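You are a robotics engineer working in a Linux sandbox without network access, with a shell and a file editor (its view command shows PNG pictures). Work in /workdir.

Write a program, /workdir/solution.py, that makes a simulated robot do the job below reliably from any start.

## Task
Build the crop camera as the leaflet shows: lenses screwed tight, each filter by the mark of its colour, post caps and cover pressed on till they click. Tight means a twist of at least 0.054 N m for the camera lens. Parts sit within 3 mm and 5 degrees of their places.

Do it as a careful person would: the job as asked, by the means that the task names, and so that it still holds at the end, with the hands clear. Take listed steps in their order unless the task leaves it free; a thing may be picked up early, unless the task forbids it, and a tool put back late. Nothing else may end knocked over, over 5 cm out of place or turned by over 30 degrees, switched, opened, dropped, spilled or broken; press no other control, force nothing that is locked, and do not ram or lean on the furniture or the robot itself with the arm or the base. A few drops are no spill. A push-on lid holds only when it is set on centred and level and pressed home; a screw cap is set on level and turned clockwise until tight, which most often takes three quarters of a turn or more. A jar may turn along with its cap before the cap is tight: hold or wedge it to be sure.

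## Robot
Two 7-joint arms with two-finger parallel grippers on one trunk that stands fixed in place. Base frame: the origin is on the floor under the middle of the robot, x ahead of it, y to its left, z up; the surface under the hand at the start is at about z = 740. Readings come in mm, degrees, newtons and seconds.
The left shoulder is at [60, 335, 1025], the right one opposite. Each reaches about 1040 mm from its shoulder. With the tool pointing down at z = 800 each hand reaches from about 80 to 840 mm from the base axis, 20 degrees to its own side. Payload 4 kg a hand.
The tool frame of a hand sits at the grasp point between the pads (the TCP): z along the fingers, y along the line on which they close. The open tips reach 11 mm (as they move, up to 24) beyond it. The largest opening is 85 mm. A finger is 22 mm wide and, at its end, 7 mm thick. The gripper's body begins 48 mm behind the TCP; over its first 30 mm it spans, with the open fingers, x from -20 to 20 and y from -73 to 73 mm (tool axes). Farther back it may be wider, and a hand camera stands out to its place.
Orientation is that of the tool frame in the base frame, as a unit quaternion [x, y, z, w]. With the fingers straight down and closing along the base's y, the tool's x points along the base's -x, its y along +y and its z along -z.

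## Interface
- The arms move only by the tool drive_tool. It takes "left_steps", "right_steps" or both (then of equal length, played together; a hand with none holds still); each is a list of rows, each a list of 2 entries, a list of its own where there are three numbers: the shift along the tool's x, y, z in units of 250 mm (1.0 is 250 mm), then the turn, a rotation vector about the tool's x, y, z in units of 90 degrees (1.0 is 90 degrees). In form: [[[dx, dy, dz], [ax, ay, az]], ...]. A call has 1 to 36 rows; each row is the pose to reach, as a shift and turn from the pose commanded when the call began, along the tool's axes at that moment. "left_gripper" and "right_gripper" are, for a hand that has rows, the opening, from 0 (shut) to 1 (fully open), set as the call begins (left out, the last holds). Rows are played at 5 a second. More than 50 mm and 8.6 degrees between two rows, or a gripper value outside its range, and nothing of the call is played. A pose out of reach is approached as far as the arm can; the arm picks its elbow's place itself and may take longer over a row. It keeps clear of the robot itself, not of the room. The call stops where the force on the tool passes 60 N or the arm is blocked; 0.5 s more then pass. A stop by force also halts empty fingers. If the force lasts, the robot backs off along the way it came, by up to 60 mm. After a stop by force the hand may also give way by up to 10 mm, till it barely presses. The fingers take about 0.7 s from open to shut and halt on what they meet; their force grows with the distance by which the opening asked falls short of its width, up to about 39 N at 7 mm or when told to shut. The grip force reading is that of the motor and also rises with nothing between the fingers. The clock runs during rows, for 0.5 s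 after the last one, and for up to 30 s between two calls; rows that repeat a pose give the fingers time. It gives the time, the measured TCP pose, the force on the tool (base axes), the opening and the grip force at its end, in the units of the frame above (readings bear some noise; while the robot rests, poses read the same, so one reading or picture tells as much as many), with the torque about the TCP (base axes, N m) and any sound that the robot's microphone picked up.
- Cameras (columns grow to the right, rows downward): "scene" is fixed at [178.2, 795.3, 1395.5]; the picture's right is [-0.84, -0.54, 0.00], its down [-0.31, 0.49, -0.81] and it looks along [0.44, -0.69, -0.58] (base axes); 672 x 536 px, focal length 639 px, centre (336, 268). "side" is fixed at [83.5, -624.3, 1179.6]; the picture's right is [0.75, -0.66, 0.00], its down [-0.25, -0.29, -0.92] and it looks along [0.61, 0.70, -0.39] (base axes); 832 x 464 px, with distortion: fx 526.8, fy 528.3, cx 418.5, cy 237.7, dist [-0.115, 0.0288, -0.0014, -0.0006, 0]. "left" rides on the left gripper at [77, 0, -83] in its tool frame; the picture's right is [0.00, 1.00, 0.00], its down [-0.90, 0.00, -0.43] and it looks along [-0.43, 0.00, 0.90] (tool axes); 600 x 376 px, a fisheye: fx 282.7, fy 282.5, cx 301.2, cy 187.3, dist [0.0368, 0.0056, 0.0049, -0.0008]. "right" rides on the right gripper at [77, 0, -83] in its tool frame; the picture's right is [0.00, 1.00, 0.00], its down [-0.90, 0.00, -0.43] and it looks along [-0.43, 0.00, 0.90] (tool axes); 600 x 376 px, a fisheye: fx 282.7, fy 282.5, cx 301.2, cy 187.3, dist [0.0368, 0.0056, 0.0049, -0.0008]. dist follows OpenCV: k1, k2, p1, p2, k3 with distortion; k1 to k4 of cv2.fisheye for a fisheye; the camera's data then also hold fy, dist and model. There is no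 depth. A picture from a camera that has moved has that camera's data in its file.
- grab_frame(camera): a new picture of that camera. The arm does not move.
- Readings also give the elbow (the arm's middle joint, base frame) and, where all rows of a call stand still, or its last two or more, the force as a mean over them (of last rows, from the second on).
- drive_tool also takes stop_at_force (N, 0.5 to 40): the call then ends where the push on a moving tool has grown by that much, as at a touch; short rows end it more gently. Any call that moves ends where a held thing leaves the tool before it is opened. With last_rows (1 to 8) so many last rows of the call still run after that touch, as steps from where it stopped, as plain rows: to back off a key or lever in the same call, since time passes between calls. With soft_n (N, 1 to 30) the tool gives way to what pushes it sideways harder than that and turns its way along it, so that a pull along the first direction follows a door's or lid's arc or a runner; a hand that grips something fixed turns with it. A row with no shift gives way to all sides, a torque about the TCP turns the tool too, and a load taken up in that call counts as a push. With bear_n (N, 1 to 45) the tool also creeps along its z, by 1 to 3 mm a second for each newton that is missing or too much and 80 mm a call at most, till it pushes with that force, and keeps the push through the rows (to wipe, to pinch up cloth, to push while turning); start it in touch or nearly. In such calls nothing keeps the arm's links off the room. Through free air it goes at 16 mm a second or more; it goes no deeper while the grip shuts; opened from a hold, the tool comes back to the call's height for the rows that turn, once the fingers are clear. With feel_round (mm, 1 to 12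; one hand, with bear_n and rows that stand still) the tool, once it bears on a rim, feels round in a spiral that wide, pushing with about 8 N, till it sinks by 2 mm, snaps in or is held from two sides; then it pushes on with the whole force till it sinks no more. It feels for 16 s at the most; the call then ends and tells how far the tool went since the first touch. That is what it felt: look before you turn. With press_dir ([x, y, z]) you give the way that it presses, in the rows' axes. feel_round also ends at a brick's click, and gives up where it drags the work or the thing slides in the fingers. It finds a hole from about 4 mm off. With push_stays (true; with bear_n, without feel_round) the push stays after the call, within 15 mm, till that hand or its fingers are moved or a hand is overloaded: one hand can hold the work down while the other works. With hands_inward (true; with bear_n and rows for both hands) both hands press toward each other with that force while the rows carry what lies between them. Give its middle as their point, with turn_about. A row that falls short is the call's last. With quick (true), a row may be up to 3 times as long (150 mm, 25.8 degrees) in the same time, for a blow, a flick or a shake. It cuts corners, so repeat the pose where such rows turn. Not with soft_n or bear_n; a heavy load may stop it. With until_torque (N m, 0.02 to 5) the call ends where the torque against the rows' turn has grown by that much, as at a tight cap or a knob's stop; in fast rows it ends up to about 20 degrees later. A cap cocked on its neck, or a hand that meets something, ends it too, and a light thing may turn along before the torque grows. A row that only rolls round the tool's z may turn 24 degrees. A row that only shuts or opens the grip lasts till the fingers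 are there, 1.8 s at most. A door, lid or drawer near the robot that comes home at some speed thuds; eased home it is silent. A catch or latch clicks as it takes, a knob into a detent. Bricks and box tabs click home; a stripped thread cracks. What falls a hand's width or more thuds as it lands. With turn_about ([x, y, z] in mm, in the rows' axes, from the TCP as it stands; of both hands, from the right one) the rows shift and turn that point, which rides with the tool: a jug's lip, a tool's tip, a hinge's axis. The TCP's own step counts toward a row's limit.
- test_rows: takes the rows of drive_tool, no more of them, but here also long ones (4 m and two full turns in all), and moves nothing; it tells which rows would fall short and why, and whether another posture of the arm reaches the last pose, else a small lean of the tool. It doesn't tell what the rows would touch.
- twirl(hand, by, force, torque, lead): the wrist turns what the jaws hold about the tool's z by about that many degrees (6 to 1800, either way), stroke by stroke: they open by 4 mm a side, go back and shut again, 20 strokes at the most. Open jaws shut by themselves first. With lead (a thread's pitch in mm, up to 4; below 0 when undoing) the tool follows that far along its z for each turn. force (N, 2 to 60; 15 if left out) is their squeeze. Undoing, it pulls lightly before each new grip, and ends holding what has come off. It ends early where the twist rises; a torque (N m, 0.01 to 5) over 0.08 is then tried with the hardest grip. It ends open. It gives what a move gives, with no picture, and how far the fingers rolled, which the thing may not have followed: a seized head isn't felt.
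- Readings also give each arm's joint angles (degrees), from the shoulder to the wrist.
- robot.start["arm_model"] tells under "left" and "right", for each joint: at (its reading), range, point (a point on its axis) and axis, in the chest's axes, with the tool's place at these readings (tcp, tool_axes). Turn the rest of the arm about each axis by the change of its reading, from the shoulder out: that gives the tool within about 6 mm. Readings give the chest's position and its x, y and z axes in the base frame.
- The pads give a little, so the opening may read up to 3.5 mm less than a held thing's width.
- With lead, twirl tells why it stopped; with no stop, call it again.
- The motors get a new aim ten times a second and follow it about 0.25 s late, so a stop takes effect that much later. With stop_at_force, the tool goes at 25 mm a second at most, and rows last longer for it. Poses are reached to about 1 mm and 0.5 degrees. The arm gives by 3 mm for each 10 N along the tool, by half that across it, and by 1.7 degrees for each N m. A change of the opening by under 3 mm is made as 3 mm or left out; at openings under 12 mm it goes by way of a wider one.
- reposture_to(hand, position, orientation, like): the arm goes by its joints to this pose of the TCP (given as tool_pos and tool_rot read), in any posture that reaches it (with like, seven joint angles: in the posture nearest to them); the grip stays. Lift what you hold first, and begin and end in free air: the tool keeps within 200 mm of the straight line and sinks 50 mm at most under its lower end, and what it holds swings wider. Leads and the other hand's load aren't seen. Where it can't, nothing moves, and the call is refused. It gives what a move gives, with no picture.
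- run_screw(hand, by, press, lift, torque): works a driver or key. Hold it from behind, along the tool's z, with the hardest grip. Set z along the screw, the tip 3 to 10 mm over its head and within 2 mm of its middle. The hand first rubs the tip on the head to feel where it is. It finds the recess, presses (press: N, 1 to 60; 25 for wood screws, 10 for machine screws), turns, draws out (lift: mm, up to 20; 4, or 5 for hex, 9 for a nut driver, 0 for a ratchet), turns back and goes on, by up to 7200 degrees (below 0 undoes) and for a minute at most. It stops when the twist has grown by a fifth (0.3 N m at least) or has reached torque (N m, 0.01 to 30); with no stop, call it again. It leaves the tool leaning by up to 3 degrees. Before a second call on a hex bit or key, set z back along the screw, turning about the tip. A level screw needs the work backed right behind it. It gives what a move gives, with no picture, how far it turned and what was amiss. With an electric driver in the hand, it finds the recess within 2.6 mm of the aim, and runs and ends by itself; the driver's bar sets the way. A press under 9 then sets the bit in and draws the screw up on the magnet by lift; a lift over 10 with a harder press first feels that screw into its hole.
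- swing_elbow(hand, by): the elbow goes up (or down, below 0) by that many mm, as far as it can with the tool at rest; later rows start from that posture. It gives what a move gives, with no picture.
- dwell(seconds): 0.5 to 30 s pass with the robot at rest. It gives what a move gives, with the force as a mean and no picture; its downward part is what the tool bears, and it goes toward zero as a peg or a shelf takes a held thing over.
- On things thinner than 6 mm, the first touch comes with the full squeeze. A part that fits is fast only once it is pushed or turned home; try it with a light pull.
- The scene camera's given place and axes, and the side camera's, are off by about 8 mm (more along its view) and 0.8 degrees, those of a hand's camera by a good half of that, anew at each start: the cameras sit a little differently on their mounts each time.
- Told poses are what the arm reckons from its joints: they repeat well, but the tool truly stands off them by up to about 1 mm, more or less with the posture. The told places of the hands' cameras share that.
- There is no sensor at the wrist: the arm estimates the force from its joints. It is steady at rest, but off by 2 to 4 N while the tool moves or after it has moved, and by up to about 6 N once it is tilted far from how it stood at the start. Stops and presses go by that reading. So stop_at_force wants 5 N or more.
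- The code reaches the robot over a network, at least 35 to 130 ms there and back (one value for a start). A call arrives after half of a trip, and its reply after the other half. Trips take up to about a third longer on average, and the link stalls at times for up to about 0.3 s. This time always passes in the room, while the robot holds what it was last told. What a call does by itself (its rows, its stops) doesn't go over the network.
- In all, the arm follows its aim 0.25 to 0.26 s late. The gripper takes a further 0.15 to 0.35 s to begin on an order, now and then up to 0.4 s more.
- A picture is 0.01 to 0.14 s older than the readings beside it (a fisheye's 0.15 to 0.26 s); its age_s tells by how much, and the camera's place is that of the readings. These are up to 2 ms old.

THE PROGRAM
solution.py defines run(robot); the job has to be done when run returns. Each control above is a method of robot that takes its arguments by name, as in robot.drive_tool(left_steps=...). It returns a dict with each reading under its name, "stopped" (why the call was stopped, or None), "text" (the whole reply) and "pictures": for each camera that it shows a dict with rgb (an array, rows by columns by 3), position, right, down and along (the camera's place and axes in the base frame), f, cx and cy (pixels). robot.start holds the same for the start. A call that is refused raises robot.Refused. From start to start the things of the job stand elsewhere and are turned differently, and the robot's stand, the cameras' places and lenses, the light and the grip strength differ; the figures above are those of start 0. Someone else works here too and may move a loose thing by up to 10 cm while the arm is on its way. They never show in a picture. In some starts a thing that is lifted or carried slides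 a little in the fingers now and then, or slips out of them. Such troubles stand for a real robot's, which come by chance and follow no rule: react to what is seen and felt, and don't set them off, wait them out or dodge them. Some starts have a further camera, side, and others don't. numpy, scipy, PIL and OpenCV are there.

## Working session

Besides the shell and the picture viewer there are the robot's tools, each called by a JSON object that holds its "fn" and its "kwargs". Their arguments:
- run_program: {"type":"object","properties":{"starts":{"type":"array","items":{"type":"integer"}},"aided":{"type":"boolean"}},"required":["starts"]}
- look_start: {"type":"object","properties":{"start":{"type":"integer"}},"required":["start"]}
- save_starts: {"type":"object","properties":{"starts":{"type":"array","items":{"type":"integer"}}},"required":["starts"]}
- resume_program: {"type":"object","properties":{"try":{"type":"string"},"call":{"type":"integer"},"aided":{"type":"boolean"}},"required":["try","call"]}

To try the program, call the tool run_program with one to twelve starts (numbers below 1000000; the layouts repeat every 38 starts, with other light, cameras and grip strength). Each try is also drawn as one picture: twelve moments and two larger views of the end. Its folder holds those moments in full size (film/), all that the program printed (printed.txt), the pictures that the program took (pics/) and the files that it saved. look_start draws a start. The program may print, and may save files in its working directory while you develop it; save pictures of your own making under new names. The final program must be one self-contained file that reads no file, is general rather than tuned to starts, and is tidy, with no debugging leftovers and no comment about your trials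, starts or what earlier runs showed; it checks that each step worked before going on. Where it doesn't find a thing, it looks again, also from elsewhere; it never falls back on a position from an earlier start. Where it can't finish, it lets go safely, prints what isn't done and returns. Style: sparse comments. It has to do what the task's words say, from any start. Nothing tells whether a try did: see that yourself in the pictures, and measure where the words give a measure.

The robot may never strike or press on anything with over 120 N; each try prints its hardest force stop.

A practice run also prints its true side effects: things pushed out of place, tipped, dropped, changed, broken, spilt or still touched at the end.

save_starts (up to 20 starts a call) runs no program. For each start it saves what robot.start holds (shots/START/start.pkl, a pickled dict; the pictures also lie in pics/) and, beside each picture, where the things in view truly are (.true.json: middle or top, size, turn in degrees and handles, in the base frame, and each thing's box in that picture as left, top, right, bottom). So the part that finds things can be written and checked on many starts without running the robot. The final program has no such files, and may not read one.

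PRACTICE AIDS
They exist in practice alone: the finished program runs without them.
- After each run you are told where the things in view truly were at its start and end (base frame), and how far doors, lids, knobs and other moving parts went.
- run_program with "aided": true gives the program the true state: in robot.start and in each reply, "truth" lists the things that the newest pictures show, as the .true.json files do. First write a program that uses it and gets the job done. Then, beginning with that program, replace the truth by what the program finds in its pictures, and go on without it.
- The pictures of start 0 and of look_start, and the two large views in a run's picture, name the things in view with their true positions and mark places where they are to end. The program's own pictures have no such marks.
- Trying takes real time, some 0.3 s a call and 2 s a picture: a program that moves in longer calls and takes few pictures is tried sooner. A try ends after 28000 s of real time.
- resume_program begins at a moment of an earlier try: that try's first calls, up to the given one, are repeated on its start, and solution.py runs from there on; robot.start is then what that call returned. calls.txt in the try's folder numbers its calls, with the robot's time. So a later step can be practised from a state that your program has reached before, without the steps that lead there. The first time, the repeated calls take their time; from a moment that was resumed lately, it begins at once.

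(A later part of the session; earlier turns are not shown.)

```bash
cd /workdir && cat src/d_arm.py src/e_plan.py
```

```text
# ---------------------------------------------------------------- room and arms

@lru_cache(None)
def pad_points(opening):
    gap, tip = opening / 2, fingertip(opening)
    points = [(x, gap + y, tip - back) for x in np.linspace(-11, 11, 7) for y in (0, 3.5, 7) for back in (0,)]
    points += [(x, gap + y, tip - back) for x in (-11, 11) for y in (0, 7) for back in range(4, 40, 4)]
    points += [(x, gap + 11 + back / 7, tip - back) for x in (-8, -3, 3, 8) for back in range(8, 44, 6)]
    return np.vstack([np.array(points) * (1, side, 1) for side in (-1, 1)])


@lru_cache(None)
def body_points(opening):
    points = []
    for block in finger_blocks(opening)[4:]:
        for face in np.split(block, 2):
            for a, b in zip(face, np.roll(face, 1, 0)):
                line = np.linspace(a, b, int(norm(a - b) / 12) + 1, endpoint=False)
                points += [line, line * (0, 1, 1)]
    for z in range(-90, -380, -25):
        points.append(lifted(rim(rod(90 if z > -160 else 130, 0, 0, ANY), 45.0)[0], z))
    points.append(apply(CAMERA, np.array(list(product(range(-24, 25, 12), range(-24, 25, 12), (3, -35))))))
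    return np.unique(np.vstack(points).round(), axis=0)


class Terrain:
    """How high things stand at each place. The finger pads may touch the thing named as skip."""

    CORNER, SIZE = np.array([50, -800]), (1200, 1600)

    def __init__(self, things, skip=None, floor=TABLE):
        self.bare = np.full(self.SIZE, floor, np.float32)
        self.add(self.bare, [thing for thing in things if thing is not skip])
        self.whole = self.add(self.bare.copy(), [thing for thing in things if thing is skip])
        self.widened = {}

    def cells(self, points):
        cells = np.clip(np.round(points[..., :2] - self.CORNER).astype(int), 0, np.array(self.SIZE) - 1)
        return cells[..., 0], cells[..., 1]

    def add(self, heights, things):
        for thing in things:
            cloud = apply(thing.pose, thing.shape.cloud)
            np.maximum.at(heights, self.cells(cloud), np.float32(cloud[:, 2]))
        return heights

    def headroom(self, poses, points, margin, whole=True):
        """For each pose, the least height of the points over whatever stands within margin of them."""
        if (margin, whole) not in self.widened:
            form = cv2.getStructuringElement(cv2.MORPH_ELLIPSE if 1 < margin < 5 else cv2.MORPH_RECT, (2 * margin + 1,) * 2)
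            self.widened[margin, whole] = cv2.dilate(self.whole if whole else self.bare, form)
        placed = apply(poses, points)
        return (placed[..., 2] - self.widened[margin, whole][self.cells(placed)]).min(-1)

    def crowding(self, poses, width, opening):
        """A cost for each pose of a hand that opens from width to opening: inf where it would touch."""
        pads = np.vstack([pad_points(width), pad_points(opening)])
        room = self.headroom(poses, pads, 1, False)
        cost = np.where(room > 0.7, 1.5 * np.maximum(2 - room, 0), np.inf)
        free = poses[room > 0.7]
        body = self.headroom(free, body_points(opening), 7)
        cost[room > 0.7] += (1.5 * (self.headroom(free, pads, 2, False) < 0.7)
                             + 1.0 * (self.headroom(free, pads, 4, False) < 0.7)
                             + np.where(body > 4, np.maximum(14 - body, 0) / 5, np.inf))
        return cost


def yaw_of(poses):
    x, z = poses[..., :3, 0], poses[..., :3, 2]
    return heading(-x - x[..., 2:] * (z - Z) / (1 - z[..., 2:]))


class Arm:
    REACH = 732

    def __init__(self, robot, side):
        self.robot, self.side = robot, side
        self.sign = 1 if side == "left" else -1
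        self.shoulder = np.array(robot.start["chest position"]) + (60, 335 * self.sign, 0)
        self.offset = np.eye(4)
        self.load = self.width = None
        self.snapped = False
        self.read(robot.start)
        self.aim = self.pose

    def read(self, reply):
        self.pose = shift(reply[self.side + "_tool_pos"])
        self.pose[:3, :3] = Rotation.from_quat(reply[self.side + "_tool_rot"]).as_matrix()
        self.opening = reply[self.side + "_opening"]
        self.force = np.array(reply[self.side + "_force"])
        self.joints = reply[self.side + "_joint angles"]

    def call(self, name, **arguments):
        try:
            reply = getattr(self.robot, name)(**arguments)
        except self.robot.Refused as refusal:
            raise Trouble(str(refusal))
        self.read(reply)
        self.snapped |= any(sound in reply["text"] for sound in ("snap", "click"))
        return reply

    def look(self):
        picture = self.robot.grab_frame(camera=self.side)["pictures"][self.side]
        return View(picture, self.pose, self.opening, self.offset)

    # reach

    def wrist(self, poses):
        return spot(poses) - 310 * poses[..., :3, 2] - self.shoulder

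    def twist(self, poses):
        """The hand's yaw, counted from the middle of the last joint's range."""
        return wrap(yaw_of(poses) - heading(self.wrist(poses)) - 180)

    def strain(self, poses):
        """A cost for each pose: inf where the arm cannot take it."""
        wrist = self.wrist(poses)
        span = norm(wrist)
        dip = np.arcsin(wrist[..., 2] / span) - np.arccos(np.clip((span ** 2 - 78000) / (630 * span), -1, 1))
        forearm = unit(wrist * (1, 1, 0)) * np.cos(dip)[..., None] + Z * np.sin(dip)[..., None]
        inward = -self.sign * wrist[..., 1]
        fine = ((span < self.REACH) & (span > 330) & (angle(forearm, poses[..., :3, 2]) < 108)
                & (abs(self.twist(poses)) < 160) & (wrist[..., 0] > np.clip(inward, 100, 215)) & (inward < 620))
        return np.where(fine, np.maximum(span - 705, 0) ** 2 / 500 + np.maximum(inward - 335, 0) / 200, np.inf)

    def drawn_in(self, pose):
        """The pose, moved toward the shoulder as far as the reach calls for."""
        wrist = self.wrist(pose)
        excess = norm(wrist[:2]) - np.sqrt(max(self.REACH ** 2 - wrist[2] ** 2, 0))
        return shift(-unit(wrist[:2]) * max(excess, 0), 0) @ pose

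    def overlook(self, point, height, twist, pitch):
        """A pose from which the camera sees the point clear of the fingers."""
        attitude = down(heading(point - self.shoulder) + 180 + twist, pitch)
        sight = (attitude @ CAMERA @ turn(X * 12))[:3, 2]
        return self.drawn_in(at(point + sight * height / sight[2] - spot(attitude @ CAMERA), attitude))

    def upright(self, tip, twist, opening):
        """The most upright pose within reach that has the fingertips at tip."""
        toward = unit((self.shoulder - tip) * (1, 1, 0))
        poses = np.array([at(tip, turn(np.cross(Z, toward) * lean) @ down(heading(toward) + twist))
                          for lean in np.arange(0, 15, 0.5)]) @ shift(-Z * fingertip(opening))
        return poses[np.argmax(norm(self.wrist(poses) + Z * 10) < self.REACH)]

    # moving

    def drive(self, poses, opening=None, **options):
        """Plays the poses as rows. Returns whether a stop that was asked for ended them."""
        poses = np.array(poses)
        if opening is not None:
            options[self.side + "_gripper"] = float(np.clip(opening / 85, 0, 1))
        while len(poses):
            steps = inverse(self.aim) @ poses[:36]
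            turns = Rotation.from_matrix(steps[:, :3, :3]).as_rotvec(degrees=True)
            count = np.append(norm(turns) > 155, True).argmax()
            rows = np.stack([spot(steps) / 250, turns / 90], 1)[:count].tolist()
            reply = self.call("drive_tool", **{self.side + "_steps": rows}, **options)
            self.aim, poses = poses[count - 1], poses[count:]
            if reply["stopped"] or "out of reach" in reply["text"]:
                self.aim = self.pose
                if "as much as was asked" in reply["text"]:
                    return True
                raise Trouble(f"{self.side} arm: {reply['stopped'] or 'out of reach'}")
        return False

    def line(self, goals, step=45.0, degrees=8.3):
        poses = [self.aim]
        for goal in goals:
            start = poses[-1]
            way, spin = spot(goal) - spot(start), turn_of(goal @ inverse(start))
            count = int(max(norm(way) / step, norm(spin) / degrees)) + 1
            poses += [at(spot(start) + way * k / count, turn(spin * k / count) @ start) for k in range(1, count + 1)]
        return poses[1:]

    def move(self, goal, step=30.0, opening=None, rest=0):
        self.drive(self.line([goal], step) + [goal] * rest, opening)

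    def grip(self, opening):
        self.drive([self.aim], opening)

    def creep(self, goal, force=6.0, step=3.0):
        """Goes straight to the goal unless it meets something. Returns how far it fell short."""
        start, way = self.aim, unit(spot(goal) - spot(self.aim))
        if self.drive(self.line([goal], step), stop_at_force=force):
            self.aim = at(spot(start) + way * ((spot(self.pose) - spot(start)) @ way), goal)
        return (spot(goal) - spot(self.pose)) @ way

    def feel(self, radius, force):
        """Bears down and feels round for the hole."""
        self.call("drive_tool", **{self.side + "_steps": [[[0, 0, 0], [0, 0, 0]]] * 3},
                  bear_n=force, feel_round=radius, press_dir=(-self.aim[2, :3]).tolist())
        self.aim = at(spot(self.pose), self.aim)

    def travel(self, goal, terrain, opening=None):
        """Goes to the goal over whatever stands in the way, keeping the last joint within its range."""
        ends = np.array([self.aim, goal])
        twists = self.twist(ends)
        if abs(twists[0]) > 120 and twists[0] * self.joints[6] * self.sign > 0:
            twists[0] -= 360 * np.sign(twists[0])
        yaws = twists + heading(self.wrist(ends)) + 180
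        leans = np.array([turn_of(swing(-Z, pose[:3, 2])) for pose in ends])
        count = int(max(norm(spot(goal) - spot(self.aim)) / 40,
                        np.hypot(yaws[1] - yaws[0], norm(leans[1] - leans[0])) / 7.7)) + 1
        between = lambda pair: np.linspace(*pair, count + 1)
        path = np.array([at(position, turn(lean) @ down(yaw))
                         for position, lean, yaw in zip(between(spot(ends)), between(leans), between(yaws))])
        gaps = {round(self.opening), round(self.opening if opening is None else opening)}
        points = [outline(gap) for gap in gaps for outline in (pad_points, body_points)]
        points = np.vstack(points + ([self.load.hull] if self.load else []))
        floor = apply(path, points)[..., 2].min(1) - TABLE
        lift = np.maximum.reduce([14 - terrain.headroom(path, points, 20), 30 - floor, np.zeros(count + 1)])
        heights = np.pad(path[:, 2, 3] + lift, 1, mode="edge")
        path[:, 2, 3] = np.maximum.reduce([heights[1:-1], heights[:-2] - 12, heights[2:] - 12])
        stations = [self.drawn_in(pose) for pose in path[bool(lift[0] < 1):-1 if lift[-1] < 1 else None]]
        self.drive(self.line(stations + [goal]) + [goal] * 2, opening)
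        error = self.pose @ inverse(goal)
        if norm(spot(self.pose) - spot(goal)) > 2 or norm(turn_of(error)) > 0.8:
            self.aim = self.pose
            self.move(goal, rest=2)
        else:
            self.aim = at(spot(goal) + 0.25 * (spot(self.pose) - spot(goal)), turn(turn_of(error) / 2) @ goal)

    def spin(self, degrees, sink=0.0):
        """Turns clockwise about the tool's own axis while going sink along it."""
        count = int(abs(degrees) / 23) + 1
        rows = [[[0, 0, sink * k / count / 250], [0, 0, degrees * k / count / 90]] for k in range(1, count + 1)]
        reply = self.call("drive_tool", **{self.side + "_steps": rows})
        self.aim = self.aim @ shift(Z * sink) @ turn(Z * degrees)
        if reply["stopped"] or "out of reach" in reply["text"]:
            self.aim = self.pose
            raise Trouble(f"{self.side} arm: {reply['stopped'] or 'out of reach'}")


# ---------------------------------------------------------------- planning

Grasp = namedtuple("Grasp", "cost arm pose width opening")
Hold = namedtuple("Hold", "frame contact width cost yaws rolls")
Goals = namedtuple("Goals", "poses costs seated")

# How far above its seat a part first meets what it goes onto.
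LEAD = {BOARD: 21, MOUNT: 19, CAP: 8, LENS: 3, COVER: 42, **{shape: 9 for shape in FILTERS.values()}}
PITCHES = (0, 8, -8, 15, -15, 22, -22, 30, -30, 40, -40, 50, 60)


def opening_for(width):
    return min(85, round(width) + (10 if width < 40 else 18))


def way_out(poses):
    """Upward, but never along the line on which the fingers close."""
    closing = poses[..., :3, 1]
    return unit(Z - closing * closing[..., 2:])


def raised(poses, height):
    return at(spot(poses) + way_out(poses) * height, poses)


def holds(part):
    """Where the pads can take a part; in each frame, y is the line on which they close."""
    shape, axis = part.shape, part.pose[:3, 2]

    def frame(position, along):
        across = unit(np.cross(Z, along))
        pose = shift(position)
        pose[:3, :3] = np.c_[along, across, np.cross(along, across)]
        return pose

    def patch(xs, zs, width):
        return np.array([(x, y, z) for y in (-width / 2, width / 2) for x in xs for z in zs], float)

    if shape.round:
        body = shape.solids[0]
        middle = apply(part.pose, Z * (body.top + body.bottom) / 2)
        line = np.linspace(-1, 1, 7) * ((body.top - body.bottom) / 2 - 1.5)
        if abs(axis[2]) > 0.7:
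            upright = at(middle, swing(Z, axis * np.sign(axis[2])))
            return [Hold(upright, patch([0], line, 0), shape.width, 0, range(0, 360, 15), [0])]
        ends = frame(part.position, unit(np.cross(axis, Z)))
        return [Hold(frame(middle, axis), patch(line, [0], 0), shape.width, 0, (0, 180), (0, 8, -8, 16, -16)),
                Hold(ends, patch((-3, 0, 3), (0, 2, 4), 0), shape.top - shape.bottom, 2, (0, 180), [0])]
    stations, height, levels = {
        BOARD: ([0], 5, (-3, -1, 1, 3)),
        MOUNT: ([25, -25, 38, -38, 55, -55, 75, -75], 0, (-3, -1, 1, 3)),
        COVER: ([0, 25, -25, 50, -50, 75, -75], 8, (-6, 0, 6, 12))}[shape]
    own = float(np.degrees(np.arcsin(part.pose[2, 1])))
    rolls = sorted({0, -own, *(sign * roll - own for roll in (6, 12, 18, 24) for sign in (1, -1))})
    found = [Hold(part.pose @ shift(x, 0, height), patch((-6, 0, 6), levels, shape.width), shape.width,
                  abs(x) / 40, (0, 180), rolls) for x in stations]
    return found + [Hold(part.pose @ shift(0, y, 6) @ turn(Z * 90), patch((-2, 2), (-2, 0, 2), 18), 18, 5, (0, 180), [0])
                    for y in (-18.5, 18.5) if shape is BOARD]


def misfit(shape, held):
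    """How far a part, held at this pose in the tool frame, is from lying flat between the pads."""
    return np.degrees(np.arcsin(abs(held[1, 2]))) if shape.round else np.degrees(np.arccos(min(abs(held[1, 1]), 1)))


def squared(shape, held):
    """The pose in the tool frame once the pads have centred the part and, if it is nearly so, flattened it."""
    error = misfit(shape, held)
    if error < 9:
        axis = held[:3, 2 if shape.round else 1]
        flat = axis * (1, 0, 1) if shape.round else Y * np.sign(axis[1])
        pivot = shift(0, 0, 18)
        held = pivot @ swing(axis, flat) @ inverse(pivot) @ held
    return shift(0, -held[1, 3], 0) @ held if error < 9 or shape.round else held


def seat_goals(shape, seat):
    turns = range(0, 360, 10) if shape.round else (0,) if shape is BOARD else (0, 180)
    return Goals(np.array([seat @ turn(Z * yaw) for yaw in turns]), np.zeros(len(turns)), True)


def table_goals(part, terrain, on_table):
    """Free places where a part may be put down for a fresh grip: standing, lying, or as it is."""
    shape = part.shape
    attitudes = [(np.eye(4), 0)] if shape is not LENS else []
    attitudes += [(turn(Y * 90) @ turn(Z * roll), 3) for roll in range(0, 360, 15) if shape.round]
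    attitudes += [(part.pose, 2 if not shape.round else 7 if part.pose[2, 2] > -0.7 else 30)]
    stances = np.array([resting(shape, (0, 0), turn(Z * yaw) @ attitude).pose
                        for attitude, _ in attitudes for yaw in range(0, 360, 30)])
    stance_costs = np.repeat([cost for _, cost in attitudes], 12)
    places = np.array(list(product(range(340, 680, 30), range(-420, 421, 30))), float)
    places = places[on_table(places + (0, shape.radius)) & on_table(places - (shape.radius, 0))
                    & on_table(places - (0, shape.radius))]
    poses, costs = [], []
    for place in sorted(places, key=lambda place: norm((place - (470, 0)) * (1, 0.7))):
        moved = shift(place, 0) @ stances
        free = terrain.headroom(moved, shape.hull, 32 if shape.round else 28, False) > -1
        if free.any() and all(norm(place - spot(other[0])[:2]) > 45 for other in poses):
            poses.append(moved[free])
            costs.append(stance_costs[free] + len(costs) / 4)
        if len(poses) == (3 if shape.round else 8):
            break
    if not poses:
        raise Trouble("no free place on the table")
    return Goals(np.vstack(poses), np.hstack(costs), False)


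def choose_goal(arm, shape, held, width, goals, terrain, start):
    """The cheapest of the goals for a part held so: its cost and the part's pose there."""
    if goals.seated and misfit(shape, held) > 9:
        return np.inf, None
    tools = goals.poses @ inverse(held)
    tilt = angle(tools[:, :3, 2], -Z)
    hover = shift(Z * (LEAD[shape] + 22 if goals.seated else 20)) @ tools
    costs = (goals.costs + arm.strain(tools) + arm.strain(hover) + np.where(tilt < 82, tilt / 40, np.inf)
             + abs(arm.twist(tools) - arm.twist(start)) / 200)
    fine = np.isfinite(costs)
    if fine.any():
        costs[fine] += terrain.crowding(tools[fine], round(width), round(width) + (6 if width < 40 else 12))
    return costs.min(), goals.poses[costs.argmin()]


def choose_grasp(arms, part, goals, terrain, preference):
    """The best way to take a part so that it can also be brought to one of the goals."""
    options = []
    for number, hold in enumerate(holds(part)):
        width = round(hold.width)
        tip, opening = fingertip(width), opening_for(width)
        keys = list(product(hold.yaws, PITCHES, hold.rolls))
        attitudes = hold.frame @ np.array([down(*key) for key in keys])
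        slips = np.array([(x, 0, tip - depth) for x in (0, 3, -3, 6, -6) for depth in (0, 1.5, 3, 4.5, 6, 7.5, 10)])
        poses = (attitudes[:, None] @ np.array([shift(-slip) for slip in slips])).reshape(-1, 4, 4)
        contact = apply(inverse(poses) @ hold.frame, hold.contact)
        grip = np.clip(np.minimum(11 - abs(contact[..., 0]), tip - contact[..., 2]) / 3, 0, 1)
        grip = grip.reshape(len(poses), 2, -1).mean(2).min(1)
        askew = np.degrees(np.arccos(np.minimum(abs(poses[:, :3, 1] @ hold.frame[:3, 1]), 1))) * (not part.shape.round)
        base = (hold.cost + np.where(grip > 0.3, 6 * (1 - grip), np.inf) + angle(poses[:, :3, 2], -Z) / 20
                + np.degrees(np.arcsin(abs(poses[:, 2, 1]))) / 10 + askew / 3 + np.tile(abs(slips[:, 0]), len(keys)) / 12)
        strains = [arm.strain(poses) + arm.strain(raised(poses, 50)) + preference(arm, poses) for arm in arms]
        fine = np.isfinite(base + np.min(strains, 0))
        base[fine] += terrain.crowding(poses[fine], width, opening)
        fine &= np.isfinite(base)
        base[fine] += terrain.crowding(raised(poses[fine], 12), opening, opening)
        for arm, strain in zip(arms, strains):
            for k in np.flatnonzero(np.isfinite(base + strain)):
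                alike = keys[k // len(slips)][len(hold.yaws) > 2:]
                options.append((Grasp(base[k] + strain[k], arm, poses[k], width, opening),
                                (arm, number, alike, k % len(slips))))
    best, tried = Grasp(np.inf, *[None] * 4), set()
    for grasp, kind in sorted(options, key=lambda option: option[0].cost):
        if grasp.cost + goals.costs.min() > best.cost - 1 or len(tried) > (900 if goals.seated else 60):
            break
        if kind not in tried:
            tried.add(kind)
            held = squared(part.shape, inverse(grasp.pose) @ part.pose)
            cost = grasp.cost + choose_goal(grasp.arm, part.shape, held, grasp.width, goals, terrain, grasp.pose)[0]
            best = grasp._replace(cost=cost) if cost < best.cost else best
    return best
```

```bash
cd /workdir && cat src/f_job.py src/z_dev.py
```

```text
# ---------------------------------------------------------------- the job

STOCK = {COVER: 1, RACK: 1, BOARD: 1, MOUNT: 1, TRAY: 1, **dict.fromkeys(FILTERS.values(), 1), CAP: 2, LENS: 4}
# Height of each part's middle over the jig's plate, as set down and once it is home.
SEATS = {BOARD: (16.8, 16.8), MOUNT: (23, 23), CAP: (36, 35), LENS: (36.5, 33.5), COVER: (31.5, 29.5),
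         **dict.fromkeys(FILTERS.values(), (42, 42))}
OUTLOOKS = ((0, 12, 490, 230), (90, 15, 600, 300), (180, 20, 720, 260))


def apart(a, b):
    """How far two poses differ, with a degree counted as a millimetre."""
    return norm(spot(a) - spot(b)) + np.degrees(np.arccos(np.clip(
        ((a[..., :3, :3] * b[..., :3, :3]).sum((-1, -2)) - 1) / 2, -1, 1)))


class Job:
    def __init__(self, robot):
        self.arms = [Arm(robot, side) for side in ("left", "right")]
        self.busy = None
        self.built, self.loose = [], []
        self.on_table = None

    @property
    def frame(self):
        return self.built[1].pose

    def things(self, without=None):
        return [thing for thing in self.built + self.loose if thing is not without]

    def terrain(self, skip=None):
        return Terrain(self.things(), skip, TABLE if self.built else TABLE + 60)

    def use(self, arm):
        if self.busy not in (None, arm):
            self.park(self.busy)
        self.busy = arm
        return arm

    def park(self, arm):
        place = np.array([380, 450 * arm.sign, 1000])
        twist = np.clip(arm.twist(arm.aim), -120, 120)
        arm.travel(at(place, down(heading(place - arm.shoulder) + 180 + twist)), self.terrain())

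    def nearest_arm(self, point):
        return self.use(min(self.arms, key=lambda arm: max(norm(point - arm.shoulder), 700) - (arm is self.busy)))

    # looking

    def look_around(self, round_=0):
        views = []
        for arm in sorted(self.arms, key=lambda arm: arm is not self.busy):
            for yaw, pitch, x, y in OUTLOOKS:
                attitude = down(arm.sign * (yaw + 20 * (round_ % 2)), pitch)
                eye = np.array([x, y * arm.sign, 1060]) - (round_ % 3) * np.array([15, 60 * arm.sign, 20])
                self.use(arm).travel(at(eye - spot(attitude @ CAMERA), attitude), self.terrain(), 85)
                views.append((arm, arm.look()))
        return views

    def look_at(self, arm, point, height, twist, pitch=12):
        self.use(arm).travel(arm.overlook(point, height, twist, pitch), self.terrain(), 85)
        return arm.look()

    def get_bearings(self, round_):
        """Finds the jig, calibrates both hand cameras on it and then finds everything else."""
        self.built, self.loose = [], []
        for arm in self.arms:
            arm.offset = np.eye(4)
        taken = self.look_around(round_)
        views = [view for _, view in taken]
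        self.on_table = table_top(views)
        jig = find_long(JIG, views, [], self.on_table)
        if not jig:
            raise Trouble("the jig is not found")
        if jig.pose[:2, 1] @ jig.position[:2] < 0:
            jig.pose = jig.pose @ turn(Z * 180)
        self.loose = [thing for thing in [find_leaflet(views)] if thing]
        for arm in sorted(self.arms, key=lambda arm: arm is not self.busy):
            twists = np.array([110, 0, -110]) * np.copysign(1, arm.twist(arm.aim))
            close = [self.look_at(arm, jig.position, height, twist) for height, twist in zip((230, 190, 220), twists)]
            arm.offset, jig = camera_offset(close + [view for owner, view in taken if owner is arm], jig)
            note("calibrated", arm.side, spot(arm.offset), turn_of(arm.offset), jig)  # dev
            taken += [(arm, view) for view in close]
        self.built = [jig, Thing(BACK, jig.pose)]
        self.take_stock([View(view.picture, view.tool, view.opening, arm.offset) for arm, view in taken])

    def take_stock(self, views, area=BENCH_AREA):
        """Searches the pictures for the things whose place is not known."""
        for shape, count in STOCK.items():
            missing = count - sum(thing.shape is shape for thing in self.things())
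            if missing > 0 and shape.round:
                self.loose += find_small(shape, views, self.things(), self.on_table, missing, area)
            elif missing > 0:
                self.loose += [thing for thing in [find_long(shape, views, self.things(), self.on_table, area)] if thing]
        note("stock", *self.loose)  # dev

    def update(self, things, views):
        """Measures things anew and forgets those that are gone."""
        for thing in things:
            again = remeasure(thing, nearest_views(views, thing, 2), self.things(thing))
            note("update", again, views=views)  # dev
            if again.quality > 0.3:
                thing.pose, thing.quality = again.pose, again.quality
            else:
                self.loose.remove(thing)

    def survey(self, round_):
        views = [view for _, view in self.look_around(round_)]
        self.update([thing for thing in self.loose if thing.shape in STOCK], views)
        self.take_stock(views)

    def inspect(self, arm, part, views):
        """Takes a close look at a part and its neighbours; if it has gone, searches round about."""
        self.update([thing for thing in self.loose if thing is part or (
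            thing.shape in LEAD and thing.near(part, 40) and views[-1].share_seen(thing) > 0.9)], views)
        if part not in self.loose:
            view = self.look_at(arm, part.position, 250, np.clip(arm.twist(arm.aim), -140, 140), 15)
            self.take_stock([view], (part.position[:2] - 260, part.position[:2] + 260))
            raise Trouble(f"the {part.shape.name} is not where it was")

    def measure_work(self, view, load=()):
        """Finds the camera under construction again, as this arm sees it."""
        for group, play in ((self.built, 2.5), (self.built[1:], 0.4)):
            result = fit(group, [view], (play, play, 0.2, 0.05, 0.05, play / 5), self.things() + list(load), 2 + play)
            if result.quality > 0.25:
                motion = on_jig(result.motion @ self.frame) @ inverse(self.frame)
                for thing in group:
                    thing.pose = motion @ thing.pose
            note("work", result.quality, result.count, Thing(JIG, self.frame))  # dev
        note(draw=self.built, views=[view], others=self.things() + list(load))  # dev

    def measure_load(self, arm, view):
        if arm.opening < arm.width - 4:
            name, arm.load = arm.load.shape.name, None
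            raise Trouble(f"the {name} slipped out")
        found = find_load(arm.load.moved(view.tool), view, self.things())
        note("load", found, "change", spot(inverse(view.tool) @ found.pose) - arm.load.position, views=[view])  # dev
        if found.quality > 0.3:
            arm.load = found.moved(inverse(view.tool))
        return arm.load.moved(view.tool)

    # handling

    def plan_grasp(self, parts, seat, preference):
        """The part and grasp that lead to the seat, or else to a better place on the table."""
        plans = []
        for detour in (0, 5):
            for part in parts:
                if min((plan[0] for plan in plans), default=np.inf) > 6 or not detour:
                    terrain = self.terrain(part)
                    goals = table_goals(part, terrain, self.on_table) if detour else seat_goals(part.shape, self.frame @ seat)
                    grasp = choose_grasp(self.arms, part, goals, terrain, preference)
                    plans.append((grasp.cost + detour - part.quality, part, grasp))
                    note("plan", detour, grasp.cost, grasp.arm and grasp.arm.side, grasp.pose)  # dev
        cost, part, grasp = min(plans, key=lambda plan: plan[0])
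        if not np.isfinite(cost):
            raise Trouble(f"no way to take the {part.shape.name}")
        return part, grasp

    def pick(self, parts, seat):
        part, grasp = self.plan_grasp(parts, seat, lambda arm, poses: 0.5 * (arm is not self.busy))
        for _ in range(4):
            arm, first = self.use(grasp.arm), grasp.pose
            arm.travel(raised(first, 50), self.terrain(), 85)
            views = [arm.look()]
            self.inspect(arm, part, views)
            _, grasp = self.plan_grasp([part], seat, lambda other, poses: 3 * (other is not arm) + np.minimum(
                np.maximum(apart(poses, first) - 20, 0) / 15, 3))
            if grasp.arm is arm and apart(grasp.pose, first) < 35:
                break
        else:
            raise Trouble(f"cannot get over the {part.shape.name}")
        before = part.pose
        arm.drive(arm.line([raised(grasp.pose, 45), raised(grasp.pose, 22)], 20) + [raised(grasp.pose, 22)] * 2)
        self.inspect(arm, part, views + [arm.look()])
        if norm(part.position - spot(before)) > 4 or angle(part.pose[:3, 2], before[:3, 2]) > 10:
            raise Trouble(f"the {part.shape.name} has moved")
        goal = shift((part.position - spot(before)) * (1, 1, 0)) @ grasp.pose
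        arm.move(raised(goal, 22), opening=grasp.opening, rest=4)
        if arm.creep(goal) > 2.5:
            raise Trouble(f"the fingers do not get down round the {part.shape.name}")
        arm.grip(0)
        if not -3.5 < arm.opening - grasp.width < 7:
            arm.grip(grasp.opening)
            raise Trouble(f"the {part.shape.name} is not in the fingers")
        self.loose.remove(part)
        arm.load = Thing(part.shape, squared(part.shape, inverse(arm.pose) @ part.pose))
        arm.width = grasp.width
        arm.drive(arm.line([raised(goal, 16)], 6) + arm.line([raised(goal, 50)], 12)[-3:] + [raised(goal, 50)] * 2)
        self.measure_load(arm, arm.look())
        return arm

    def choose(self, arm, goals):
        cost, goal = choose_goal(arm, arm.load.shape, arm.load.pose, arm.width, goals, self.terrain(), arm.aim)
        note("goal", cost, goal @ inverse(arm.load.pose) if goal is not None else None)  # dev
        return goal if np.isfinite(cost) else None

    def let_go(self, arm):
        """Opens and draws back. Returns the part where it was left."""
        part, arm.load = arm.load.moved(arm.pose), None
        arm.grip(arm.width + (7 if arm.width < 40 else 14))
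        arm.drive(arm.line([raised(arm.aim, 45)], 10))
        return part

    def put_down(self, arm):
        for _ in range(3):
            goal = self.choose(arm, table_goals(arm.load.moved(arm.aim), self.terrain(), self.on_table))
            if goal is None:
                raise Trouble(f"nowhere to put the {arm.load.shape.name}")
            hover = shift(Z * 20) @ goal @ inverse(arm.load.pose)
            arm.travel(hover, self.terrain())
            self.measure_load(arm, arm.look())
            if apart(shift(Z * 20) @ goal @ inverse(arm.load.pose), hover) < 12:
                break
        arm.move(shift(Z * 15) @ goal @ inverse(arm.load.pose))
        arm.creep(shift(Z * -6) @ goal @ inverse(arm.load.pose), 5)
        self.loose.append(self.let_go(arm))

    def line_up(self, arm, seat):
        """Brings the held part just over its seat. Returns the tool's pose with the part seated, or None."""
        shape = arm.load.shape
        for _ in range(4):
            goal = self.choose(arm, seat_goals(shape, self.frame @ seat))
            if goal is None:
                return None
            local = inverse(self.frame) @ goal

            def tool(height):
                return shift(Z * height) @ self.frame @ local @ inverse(arm.load.pose)

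            arm.travel(tool(LEAD[shape] + 22), self.terrain())
            for height in (LEAD[shape] + 6, LEAD[shape] + 4):
                before = tool(0)
                view = arm.look()
                self.measure_work(view, [self.measure_load(arm, view)])
                if apart(tool(0), before) > 10:
                    break
                arm.move(tool(height), 10, rest=2)
            else:
                return tool(0)
        raise Trouble(f"the {shape.name} does not stay put in the fingers")

    def set_in(self, arm, seat):
        """Lowers the held part into its seat. Returns whether it went in."""
        shape = arm.load.shape
        slack = {LENS: 1.5, COVER: 4}.get(shape, 2.2)
        for _ in range(3):
            tool = self.line_up(arm, seat)
            if tool is None:
                return False
            arm.creep(shift(Z * -5) @ tool, step=2)
            note("down", arm.pose[2, 3] - tool[2, 3])  # dev
            if arm.pose[2, 3] - tool[2, 3] > slack:
                arm.feel(3, 12)
                note("felt", spot(arm.pose) - spot(tool))  # dev
            if arm.pose[2, 3] - tool[2, 3] < slack:
                return True
            arm.move(shift(Z * (LEAD[shape] + 22)) @ at(spot(arm.pose), tool), 8)
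        return False

    def check_seat(self, part, view):
        """Makes sure by sight that a part sits where it should."""
        self.measure_work(view, [part])
        found = refine(part, [view], (2, 2, 2, 3, 3, 2), self.things(part), 4)
        note("check", found, found.position - part.position, views=[view])  # dev
        return found.quality > 0.3 and norm(found.position - part.position) < 3 and angle(found.pose[:3, 2], Z) < 5

    def recover(self):
        """Gets the working hand clear and empty."""
        arm = self.busy
        arm.aim = arm.pose
        if arm.load and arm.opening < arm.width - 4:
            arm.load = None
        if arm.pose[2, 3] < TABLE + 130:
            arm.move(arm.drawn_in(raised(arm.pose, 45)), 12)
        if arm.load:
            self.put_down(arm)

    def persist(self, step, tries):
        """Runs a step until it works."""
        for round_ in range(tries):
            try:
                if round_:
                    self.recover()
                return step(round_)
            except Trouble as trouble:
                note("TROUBLE", str(trouble))  # dev
                last = trouble
        raise last

    # the steps

    def fit_part(self, shape, place):
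        seat = shift(place, 0, SEATS[shape][0])

        def attempt(round_):
            if round_ % 4 == 3 or not any(thing.shape is shape for thing in self.loose):
                self.survey(round_)
            parts = [thing for thing in self.loose if thing.shape is shape]
            if not parts:
                raise Trouble(f"the {shape.name} is not found")
            arm = self.pick(parts, seat)
            if not self.set_in(arm, seat):
                raise Trouble(f"the {shape.name} does not go in with this grip")
            self.let_go(arm)
            arm.move(arm.aim, opening=85, rest=4)
            part = Thing(shape, self.frame @ seat)
            if not self.check_seat(part, arm.look()):
                note("UNSURE")  # dev
            self.built.append(part)
            return part

        return self.persist(attempt, 9)

    def press_home(self, part):
        """Presses on a cap or the cover with the shut fingertips until it clicks."""
        def attempt(round_):
            arm = self.nearest_arm(part.position)
            twist = np.clip(arm.twist(arm.aim), -140, 140)
            pose = arm.upright(part.position + Z * part.shape.top, twist, 0)
            arm.travel(shift(Z * 20) @ pose, self.terrain(), 0)
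            arm.snapped = False
            arm.creep(shift(Z * -6) @ pose, step=2)
            push = arm.force[2] - 1
            while not arm.snapped and arm.force[2] - push < 50 and arm.pose[2, 3] > pose[2, 3] - 8:
                arm.move(shift(Z * -3.5) @ arm.aim, 1.5, rest=1)
            arm.move(shift(Z * 25) @ pose, 8)
            if not arm.snapped:
                raise Trouble(f"the {part.shape.name} does not click")

        self.persist(attempt, 3)
        part.pose = part.pose @ shift(Z * np.diff(SEATS[part.shape]))

    def tighten(self, lens):
        """Runs a lens down its thread in long strokes, then twists it tight."""
        def attempt(round_):
            arm = self.nearest_arm(lens.position)

            def pose(twist, depth):
                tip = apply(self.frame, inverse(self.frame)[:3] @ lens.pose[:, 3] * (1, 1, 0)) + Z * (SEATS[LENS][0] + 2 - depth)
                return arm.upright(tip, twist, 18)

            def slant(twist):
                """How far the fingers are from closing across the mount, where they have most room."""
                return abs(wrap(2 * (yaw_of(pose(twist, 0)) - heading(self.frame[:, 0])))) / 2

            start = min(range(100, 156, 5), key=lambda twist: sum(50 < slant(twist - k) < 76 for k in (0, 255)))
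            arm.travel(shift(Z * 30) @ pose(start, 0), self.terrain(), 50)
            self.measure_work(arm.look())
            arm.move(shift(Z * 14) @ pose(start, 0), opening=24, rest=3)
            for stroke in range(4):
                self.take_lens(arm, pose(start, 0.7 * stroke))
                arm.spin(255, 0.7)
                arm.grip(23)
                arm.move(shift(Z * 12) @ arm.aim)
                if stroke < 3:
                    arm.spin(-255)
            last = min(range(-70, 111, 5), key=lambda twist: slant(twist - 40))
            for _ in range(6):
                arm.spin(wrap(arm.twist(arm.aim)) - last)
                self.take_lens(arm, pose(last, 2.8), None)
                reply = arm.call("twirl", hand=arm.side, by=80, force=15, torque=0.15, lead=1)
                arm.aim = arm.pose
                arm.move(shift(Z * 14) @ arm.aim)
                if "rose to the torque" in reply["text"]:
                    return
            raise Trouble("a lens does not come tight")

        self.persist(attempt, 3)
        lens.pose = lens.pose @ shift(Z * np.diff(SEATS[LENS]))

    @staticmethod
    def take_lens(arm, pose, squeeze=15.5):
        arm.move(shift(Z * 12) @ pose)
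        if arm.creep(pose, 8, 4) > 3:
            raise Trouble("the fingers do not get down round a lens")
        if squeeze:
            arm.grip(squeeze)
            if abs(arm.opening - LENS.width) > 1.3:
                arm.grip(26)
                raise Trouble("a lens is not in the fingers")

    def read_bands(self, board):
        """The colour of the board's mark at each port."""
        def attempt(round_):
            arm = self.nearest_arm(board.position)
            twist = np.clip(arm.twist(arm.aim) + 70 * round_ * -np.sign(arm.twist(arm.aim)), -140, 140)
            view = self.look_at(arm, board.position, 170, twist)
            self.measure_work(view)
            marks = read_marks(board, [view])
            order = max(permutations(range(4)), key=lambda rows: marks[rows, range(4)].sum())
            note("marks", marks.round(2).tolist(), order)  # dev
            if np.sort(marks[order, range(4)])[1] < 0.3:
                raise Trouble("the colour marks cannot be read")
            return [list(BANDS.values())[row] for row in order]

        return self.persist(attempt, 4)

    def build(self, todo):
        self.persist(self.get_bearings, 4)
        bands = self.read_bands(self.fit_part(BOARD, 0))
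        todo.remove("board")
        self.fit_part(MOUNT, 0)
        todo.remove("lens mount")
        for post in POSTS:
            self.press_home(self.fit_part(CAP, post))
        todo.remove("post caps")
        for port in PORTS:
            self.tighten(self.fit_part(LENS, port))
        todo.remove("lenses")
        for port, tint in zip(PORTS, bands):
            self.fit_part(FILTERS[tint], port)
        todo.remove("filters")
        self.press_home(self.fit_part(COVER, 0))
        todo.remove("cover")


def run(robot):
    job = Job(robot)
    todo = ["board", "lens mount", "post caps", "lenses", "filters", "cover"]
    try:
        job.build(todo)
    except Trouble as trouble:
        print(f"Stopped: {trouble}. Not done: {', '.join(todo)}.")
    try:
        if todo:
            job.recover()
        job.park(job.busy)
    except Trouble as trouble:
        print(f"The hand could not be cleared: {trouble}.")


# ---- development logging
import pickle, time, traceback, os
np.set_printoptions(precision=1, suppress=True, linewidth=220)
_D = dict(n=0, shots=[], truth=[], draws=[], t=0, log=None, job=None, events=[])


def _log(*a):
    if _D["log"] is None:
        _D["log"] = open("log.txt", "w")
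    print(*a, file=_D["log"], flush=True)


def _f(v, k=1):
    return ",".join("%.*f" % (k, a) for a in np.ravel(v))


def _thing(th):
    key = {"board": "board", "lens mount": "mount", "cover": "cover", "post cap": "cap", "lens": "camera lens", "jig": "back"}.get(
        th.shape.name, "filter" if "filter" in th.shape.name else "??")
    c = apply(th.pose, np.array([0, 0, 4.7 if th.shape is BOARD else 18 if th.shape is JIG else 0]))
    ts = sorted([t for t in _D["truth"] if key in t["name"]], key=lambda t: norm(c - t["centre"]))
    s = "<%s q%.2f %s t%.0f y%.0f" % (th.shape.name, th.quality, _f(c), angle(th.pose[:3, 2], Z),
                                     heading(-th.pose[:, 2] if th.shape.round else th.pose[:, 0]))
    if ts:
        s += " | ERR %s t%d y%d" % (_f(c - ts[0]["centre"]), ts[0]["tilt"], ts[0]["yaw"])
    return s + ">"


def _fmt(a):
    if isinstance(a, Thing):
        return _thing(a)
    if isinstance(a, np.ndarray) and a.shape == (4, 4):
        return "[%s yaw %.0f tilt %.0f roll %.0f]" % (_f(spot(a)), yaw_of(a), angle(a[:3, 2], -Z), np.degrees(np.arcsin(a[2, 1])))
    if isinstance(a, np.ndarray):
        return _f(a, 2)
    return "%.2f" % a if isinstance(a, float) else str(a)


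def note(*a, views=None, draw=None, others=()):
    if a:
        _log("   ", ("\n      " if a[0] == "stock" else " ").join(_fmt(x) for x in a), "S%d" % (len(_D["shots"]) - 1) if views else "")
        if a[0] in ("TROUBLE", "UNSURE"):
            _D["events"].append("#%d %s" % (_D["n"], " ".join(a)))
    draw = draw or [x for x in a if isinstance(x, Thing)]
    if (views or a[:1] == ("stock",)) and draw:
        pack = lambda ts: [(t.shape.name, t.pose.copy(), t.quality) for t in ts]
        _D["draws"].append(dict(shot=len(_D["shots"]) - 1, tag=a[0] if a else "work", things=pack(draw),
                                others=pack([o for o in (others or _D["job"].things()) if o not in draw])))


_call = Arm.call


def _logged(self, name, **kw):
    _D["n"] += 1
    try:
        r = _call(self, name, **kw)
    except Trouble as e:
        _log("#%d" % _D["n"], self.side[0], name, "REFUSED", e)
        raise
    _D["t"] = r["time"]
    extra = [l.split("; the commanded")[0].replace("the force on the tool changed by as much as was asked", "force") for l in r["text"].split("\n")
             if not any(k in l for k in ("_tool_pos", "_tool_rot", "_force:", "_torque:", "_opening:", "joint angles", "_elbow", "chest ",
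                                         "mean force", "finger_force", "allow a turn", "time:", "truth"))]
    who = [f.name for f in traceback.extract_stack()[:-1] if f.name not in ("drive", "call")][-2:]
    _log("#%d %.0fs" % (_D["n"], r["time"]), self.side[0], "/".join(who), len(kw.get(self.side + "_steps", [])), _fmt(self.pose), "F", _f(self.force, 0),
         "op", self.opening, "q", _f(self.joints, 0) if who[-1] in ("travel", "spin") else "", extra or "")
    return r


def _look(self):
    _D["n"] += 1
    r = self.robot.grab_frame(camera=self.side)
    tr = r.get("truth") or []
    names = [(t["name"], np.array(t["centre"])) for t in tr]
    _D["truth"] = tr + [t for t in _D["truth"] if not any(n == t["name"] and norm(c - t["centre"]) < 10 for n, c in names)]
    _D["shots"].append(dict(pic=r["pictures"][self.side], p=spot(self.pose), R=self.pose[:3, :3], op=self.opening, q=self.joints,
                            truth=tr, hand=self.side, off=self.offset, n=_D["n"], tag=traceback.extract_stack()[-2].name))
    return View(r["pictures"][self.side], self.pose, self.opening, self.offset)


Arm.call = _logged
Arm.look = _look
_init = Job.__init__


def _job_init(self, robot):
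    _init(self, robot)
    _D["job"] = self


Job.__init__ = _job_init
_run = run


def run(robot):
    t0 = time.time()
    try:
        _run(robot)
    except Exception:
        _log(traceback.format_exc())
        print(traceback.format_exc()[-600:])
    finally:
        for s in _D["shots"]:
            s["pic"] = dict(s["pic"], rgb=cv2.imencode(".png", s["pic"]["rgb"])[1])
        pickle.dump(dict(shots=_D["shots"], draws=_D["draws"]), open("shots.pkl", "wb"))
        _log("END sim %.0f real %.0f cpu %.0f" % (_D["t"], time.time() - t0, time.process_time()), _D["events"])
```

```bash
cd /workdir && cat tools/dr.py tools/dv.py tools/lg.sh tools/t4.py tools/ed.py tools/build.py; ls runs/016_start0 runs/016_start0/film; ls start0/pics
```

```text
exec(open('/workdir/tools/dv.py').read())
SH={s.name:s for s in [JIG,BACK,BOARD,MOUNT,COVER,CAP,LENS,RACK,TRAY,LEAFLET,*FILTERS.values()]}
def load(run):
    D=pickle.load(open(f'/workdir/runs/{run}/shots.pkl','rb'))
    for s in D['shots']: s['pic']['rgb']=cv2.imdecode(s['pic']['rgb'],1)
    return D
def unpack(ts): return [Thing(SH[n],p,q) for n,p,q in ts]
def vw(D,i,off=None):
    s=D['shots'][i];return mkview(s,s['off'] if off is None else off)
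if __name__=='__main__':
    # dr.py run cols size item...   item = shot[:tag] or shot:raw or shot:full
    D=load(sys.argv[1]);cols=int(sys.argv[2]);size=int(sys.argv[3]);ims=[]
    for it in sys.argv[4:]:
        i,_,tag=it.partition(':');i=int(i);v=vw(D,i)
        if tag=='raw': im=cv2.resize(v.picture['rgb'],(size,size*376//600),interpolation=cv2.INTER_CUBIC);cv2.putText(im,str(i),(2,11),0,0.4,(255,255,0),1);ims.append(im);continue
        ds=[d for d in D['draws'] if d['shot']==i and (tag in('','full') or d['tag']==tag)]
        if tag=='full':
            ims.append(overlay(v,unpack(ds[-1]['things']+ds[-1]['others']),size=(size,size*376//600),full=True,text=str(i)));continue
        for d in ds:
            if tag or d['tag']!='work':
                ts=unpack(d['things']);ims.append(overlay(v,ts,[o for o in unpack(d['others']) if o.shape is not ts[0].shape or norm(o.position-ts[0].position)>12],size,text='%d %s q%.2f'%(i,d['tag'],ts[0].quality)))
    save('/workdir/v/a.png',tile(ims,cols))
import sys,pickle,glob,time,json
import numpy as np,cv2
np.set_printoptions(precision=2,suppress=True,linewidth=200)
import os
for _f in sorted(glob.glob('/workdir/src/[a-y]_*.py')): exec(compile(open(_f).read(),_f,'exec'))
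def save(f,im): cv2.imwrite(f,np.ascontiguousarray(im[...,::-1]))
def tile(ims,cols):
    h=max(i.shape[0] for i in ims);w=max(i.shape[1] for i in ims);W=np.zeros((h*((len(ims)+cols-1)//cols),w*cols,3),np.uint8)
    for k,i in enumerate(ims): W[k//cols*h:k//cols*h+i.shape[0],k%cols*w:k%cols*w+i.shape[1]]=i
    return W
COL={0:(0,0,0),BLUE:(60,110,200),DARK:(45,45,45),GREY:(125,125,125),WHITE:(255,255,255),WOOD:(160,120,70),GREEN:(0,200,0),RED:(255,0,0),PURPLE:(170,0,255),YELLOW:(255,255,0),ORANGE:(255,140,0),OTHER:(0,255,255)}
def labim(l):
    im=np.zeros(l.shape+(3,),np.uint8)
    for k,c in COL.items(): im[l==k]=c
    return im
def mkview(s,off=np.eye(4)):
    T=np.eye(4);T[:3,:3]=s['R'];T[:3,3]=s['p']
    return View(s['pic'],T,s['op'],off)
def overlay(view,things,others=(),size=300,pad=10,text='',gamma=0.75,full=False):
    pts,*rest=view.outline(things,others)
    allp=view.pixels(np.vstack([t.hull for t in things]))
    lo=np.maximum(allp.min(0)-pad,0);hi=np.minimum(allp.max(0)+pad,[600,376])
    if full: lo,hi=np.zeros(2),np.array([600,376.])
    ext=np.maximum(hi-lo,10);sz=np.array([size,size] if np.isscalar(size) else size);sc=(sz/ext).min();lo=(lo+hi)/2-sz/sc/2
    im=cv2.warpAffine(np.clip(view.rgb,0,255),np.array([[1/sc,0,lo[0]],[0,1/sc,lo[1]]]),tuple(int(v) for v in sz),flags=cv2.INTER_CUBIC|cv2.WARP_INVERSE_MAP)
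    im=((np.clip(im,0,255)/255)**gamma*255).astype(np.uint8)
    if len(pts):
        n,o,tr=view.find_edges(pts,*rest,1.5)
        for p,e,t in zip(view.pixels(pts),o,tr):
            cv2.circle(im,tuple(np.round((p-lo)*sc).astype(int)),1,(255,0,0) if t<0.1 or abs(e)>0.9 else (0,255,0) if t>0.5 else (255,255,0),-1)
    cv2.putText(im,text,(2,11),0,0.4,(255,255,255),1)
    return im
#!/bin/bash
# lg.sh run from to : compact log between call numbers
awk -v a=$2 -v b=$3 '/^#/{n=substr($1,2)+0} n>=a && n<=b' /workdir/runs/$1/log.txt | grep -v "^      <" | grep -v "^    stock" | sed -e 's/ q  *$//' -e 's/ q  \[/ [/' -e 's/<jig q0.00 [^|]*|/</' -e 's/stopped in row/stop/' -e 's/ (\(left\|right\) hand)//' | cut -c1-${4:-190}
exec(open('tools/t2.py').read().split("if __name__")[0])
exec(open('src/z_dev.py').read().split('_call = Arm.call')[0].replace('open("log.txt", "w")','sys.stdout'))
class Rb: start=pickle.load(open('shots/0/start.pkl','rb'))
for r in sys.argv[1:]:
    S=pickle.load(open(f'runs/013_start{r}/shots.pkl','rb'));T=truth(S);t0=time.time();_D['truth']=T
    job=Job(Rb);_D['job']=job
    V=[mkview(s) for s in S if s['tag']=='survey']
    job.on_table=table_top(V);jig=find_long(JIG,V,[],job.on_table);jig.pose=jig.pose@turn(Z*180)
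    off={}
    for h in('left','right'):
        off[h],j=camera_offset([mkview(s) for s in S if s['hand']==h],jig);note(j)
    V=[mkview(s,off[s['hand']]) for s in S]
    job.built=[j,Thing(BACK,j.pose)];job.loose=[find_leaflet(V)]
    job.take_stock(V);print(time.time()-t0)
    for sh,pl in[(BOARD,0),(MOUNT,0),(CAP,-86),(CAP,86)]+[(LENS,p) for p in PORTS]+list(zip(FILTERS.values(),PORTS))+[(COVER,0)]:
        t0=time.time();seat=shift(pl,0,SEATS[sh][0])
        part,g=job.plan_grasp([t for t in job.loose if t.shape is sh],seat,lambda a,p:0)
        job.loose.remove(part);job.built.append(Thing(sh,job.frame@seat));print('%.1f'%(time.time()-t0))
def sub(f,a,b,n=1):
    f='/workdir/src/'+f if '/' not in f else f
    s=open(f).read(); assert s.count(a)>=1,(f,a); assert n==0 or s.count(a)==1,('many',f,a); open(f,'w').write(s.replace(a,b))
def between(f,a,b,new):
    f='/workdir/src/'+f if '/' not in f else f
    s=open(f).read(); i=s.index(a); j=s.index(b,i+1) if b else len(s); open(f,'w').write(s[:i]+new+s[j:])
import sys,glob
final='final' in sys.argv
s=''.join(open(f).read() for f in sorted(glob.glob('/workdir/src/[a-y]_*.py')))
if final: s=''.join(l for l in s.splitlines(True) if not l.rstrip().endswith('# dev'))
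else: s+=open('/workdir/src/z_dev.py').read()
compile(s,'solution.py','exec')
open('/workdir/solution.py','w').write(s)
print(len(s.splitlines()),'lines')
runs/016_start0:
calls.txt
film
film.png
log.txt
pics
printed.txt
shots.pkl
solution.py

runs/016_start0/film:
00_0s.png
01_26s.png
02_65s.png
03_99s.png
04_123s.png
05_155s.png
06_194s.png
07_243s.png
08_300s.png
09_426s.png
10_531s.png
11_656s.png
000_left.json
000_left.png
000_right.json
000_right.png
000_scene.json
000_scene.png
000_side.json
000_side.png
```

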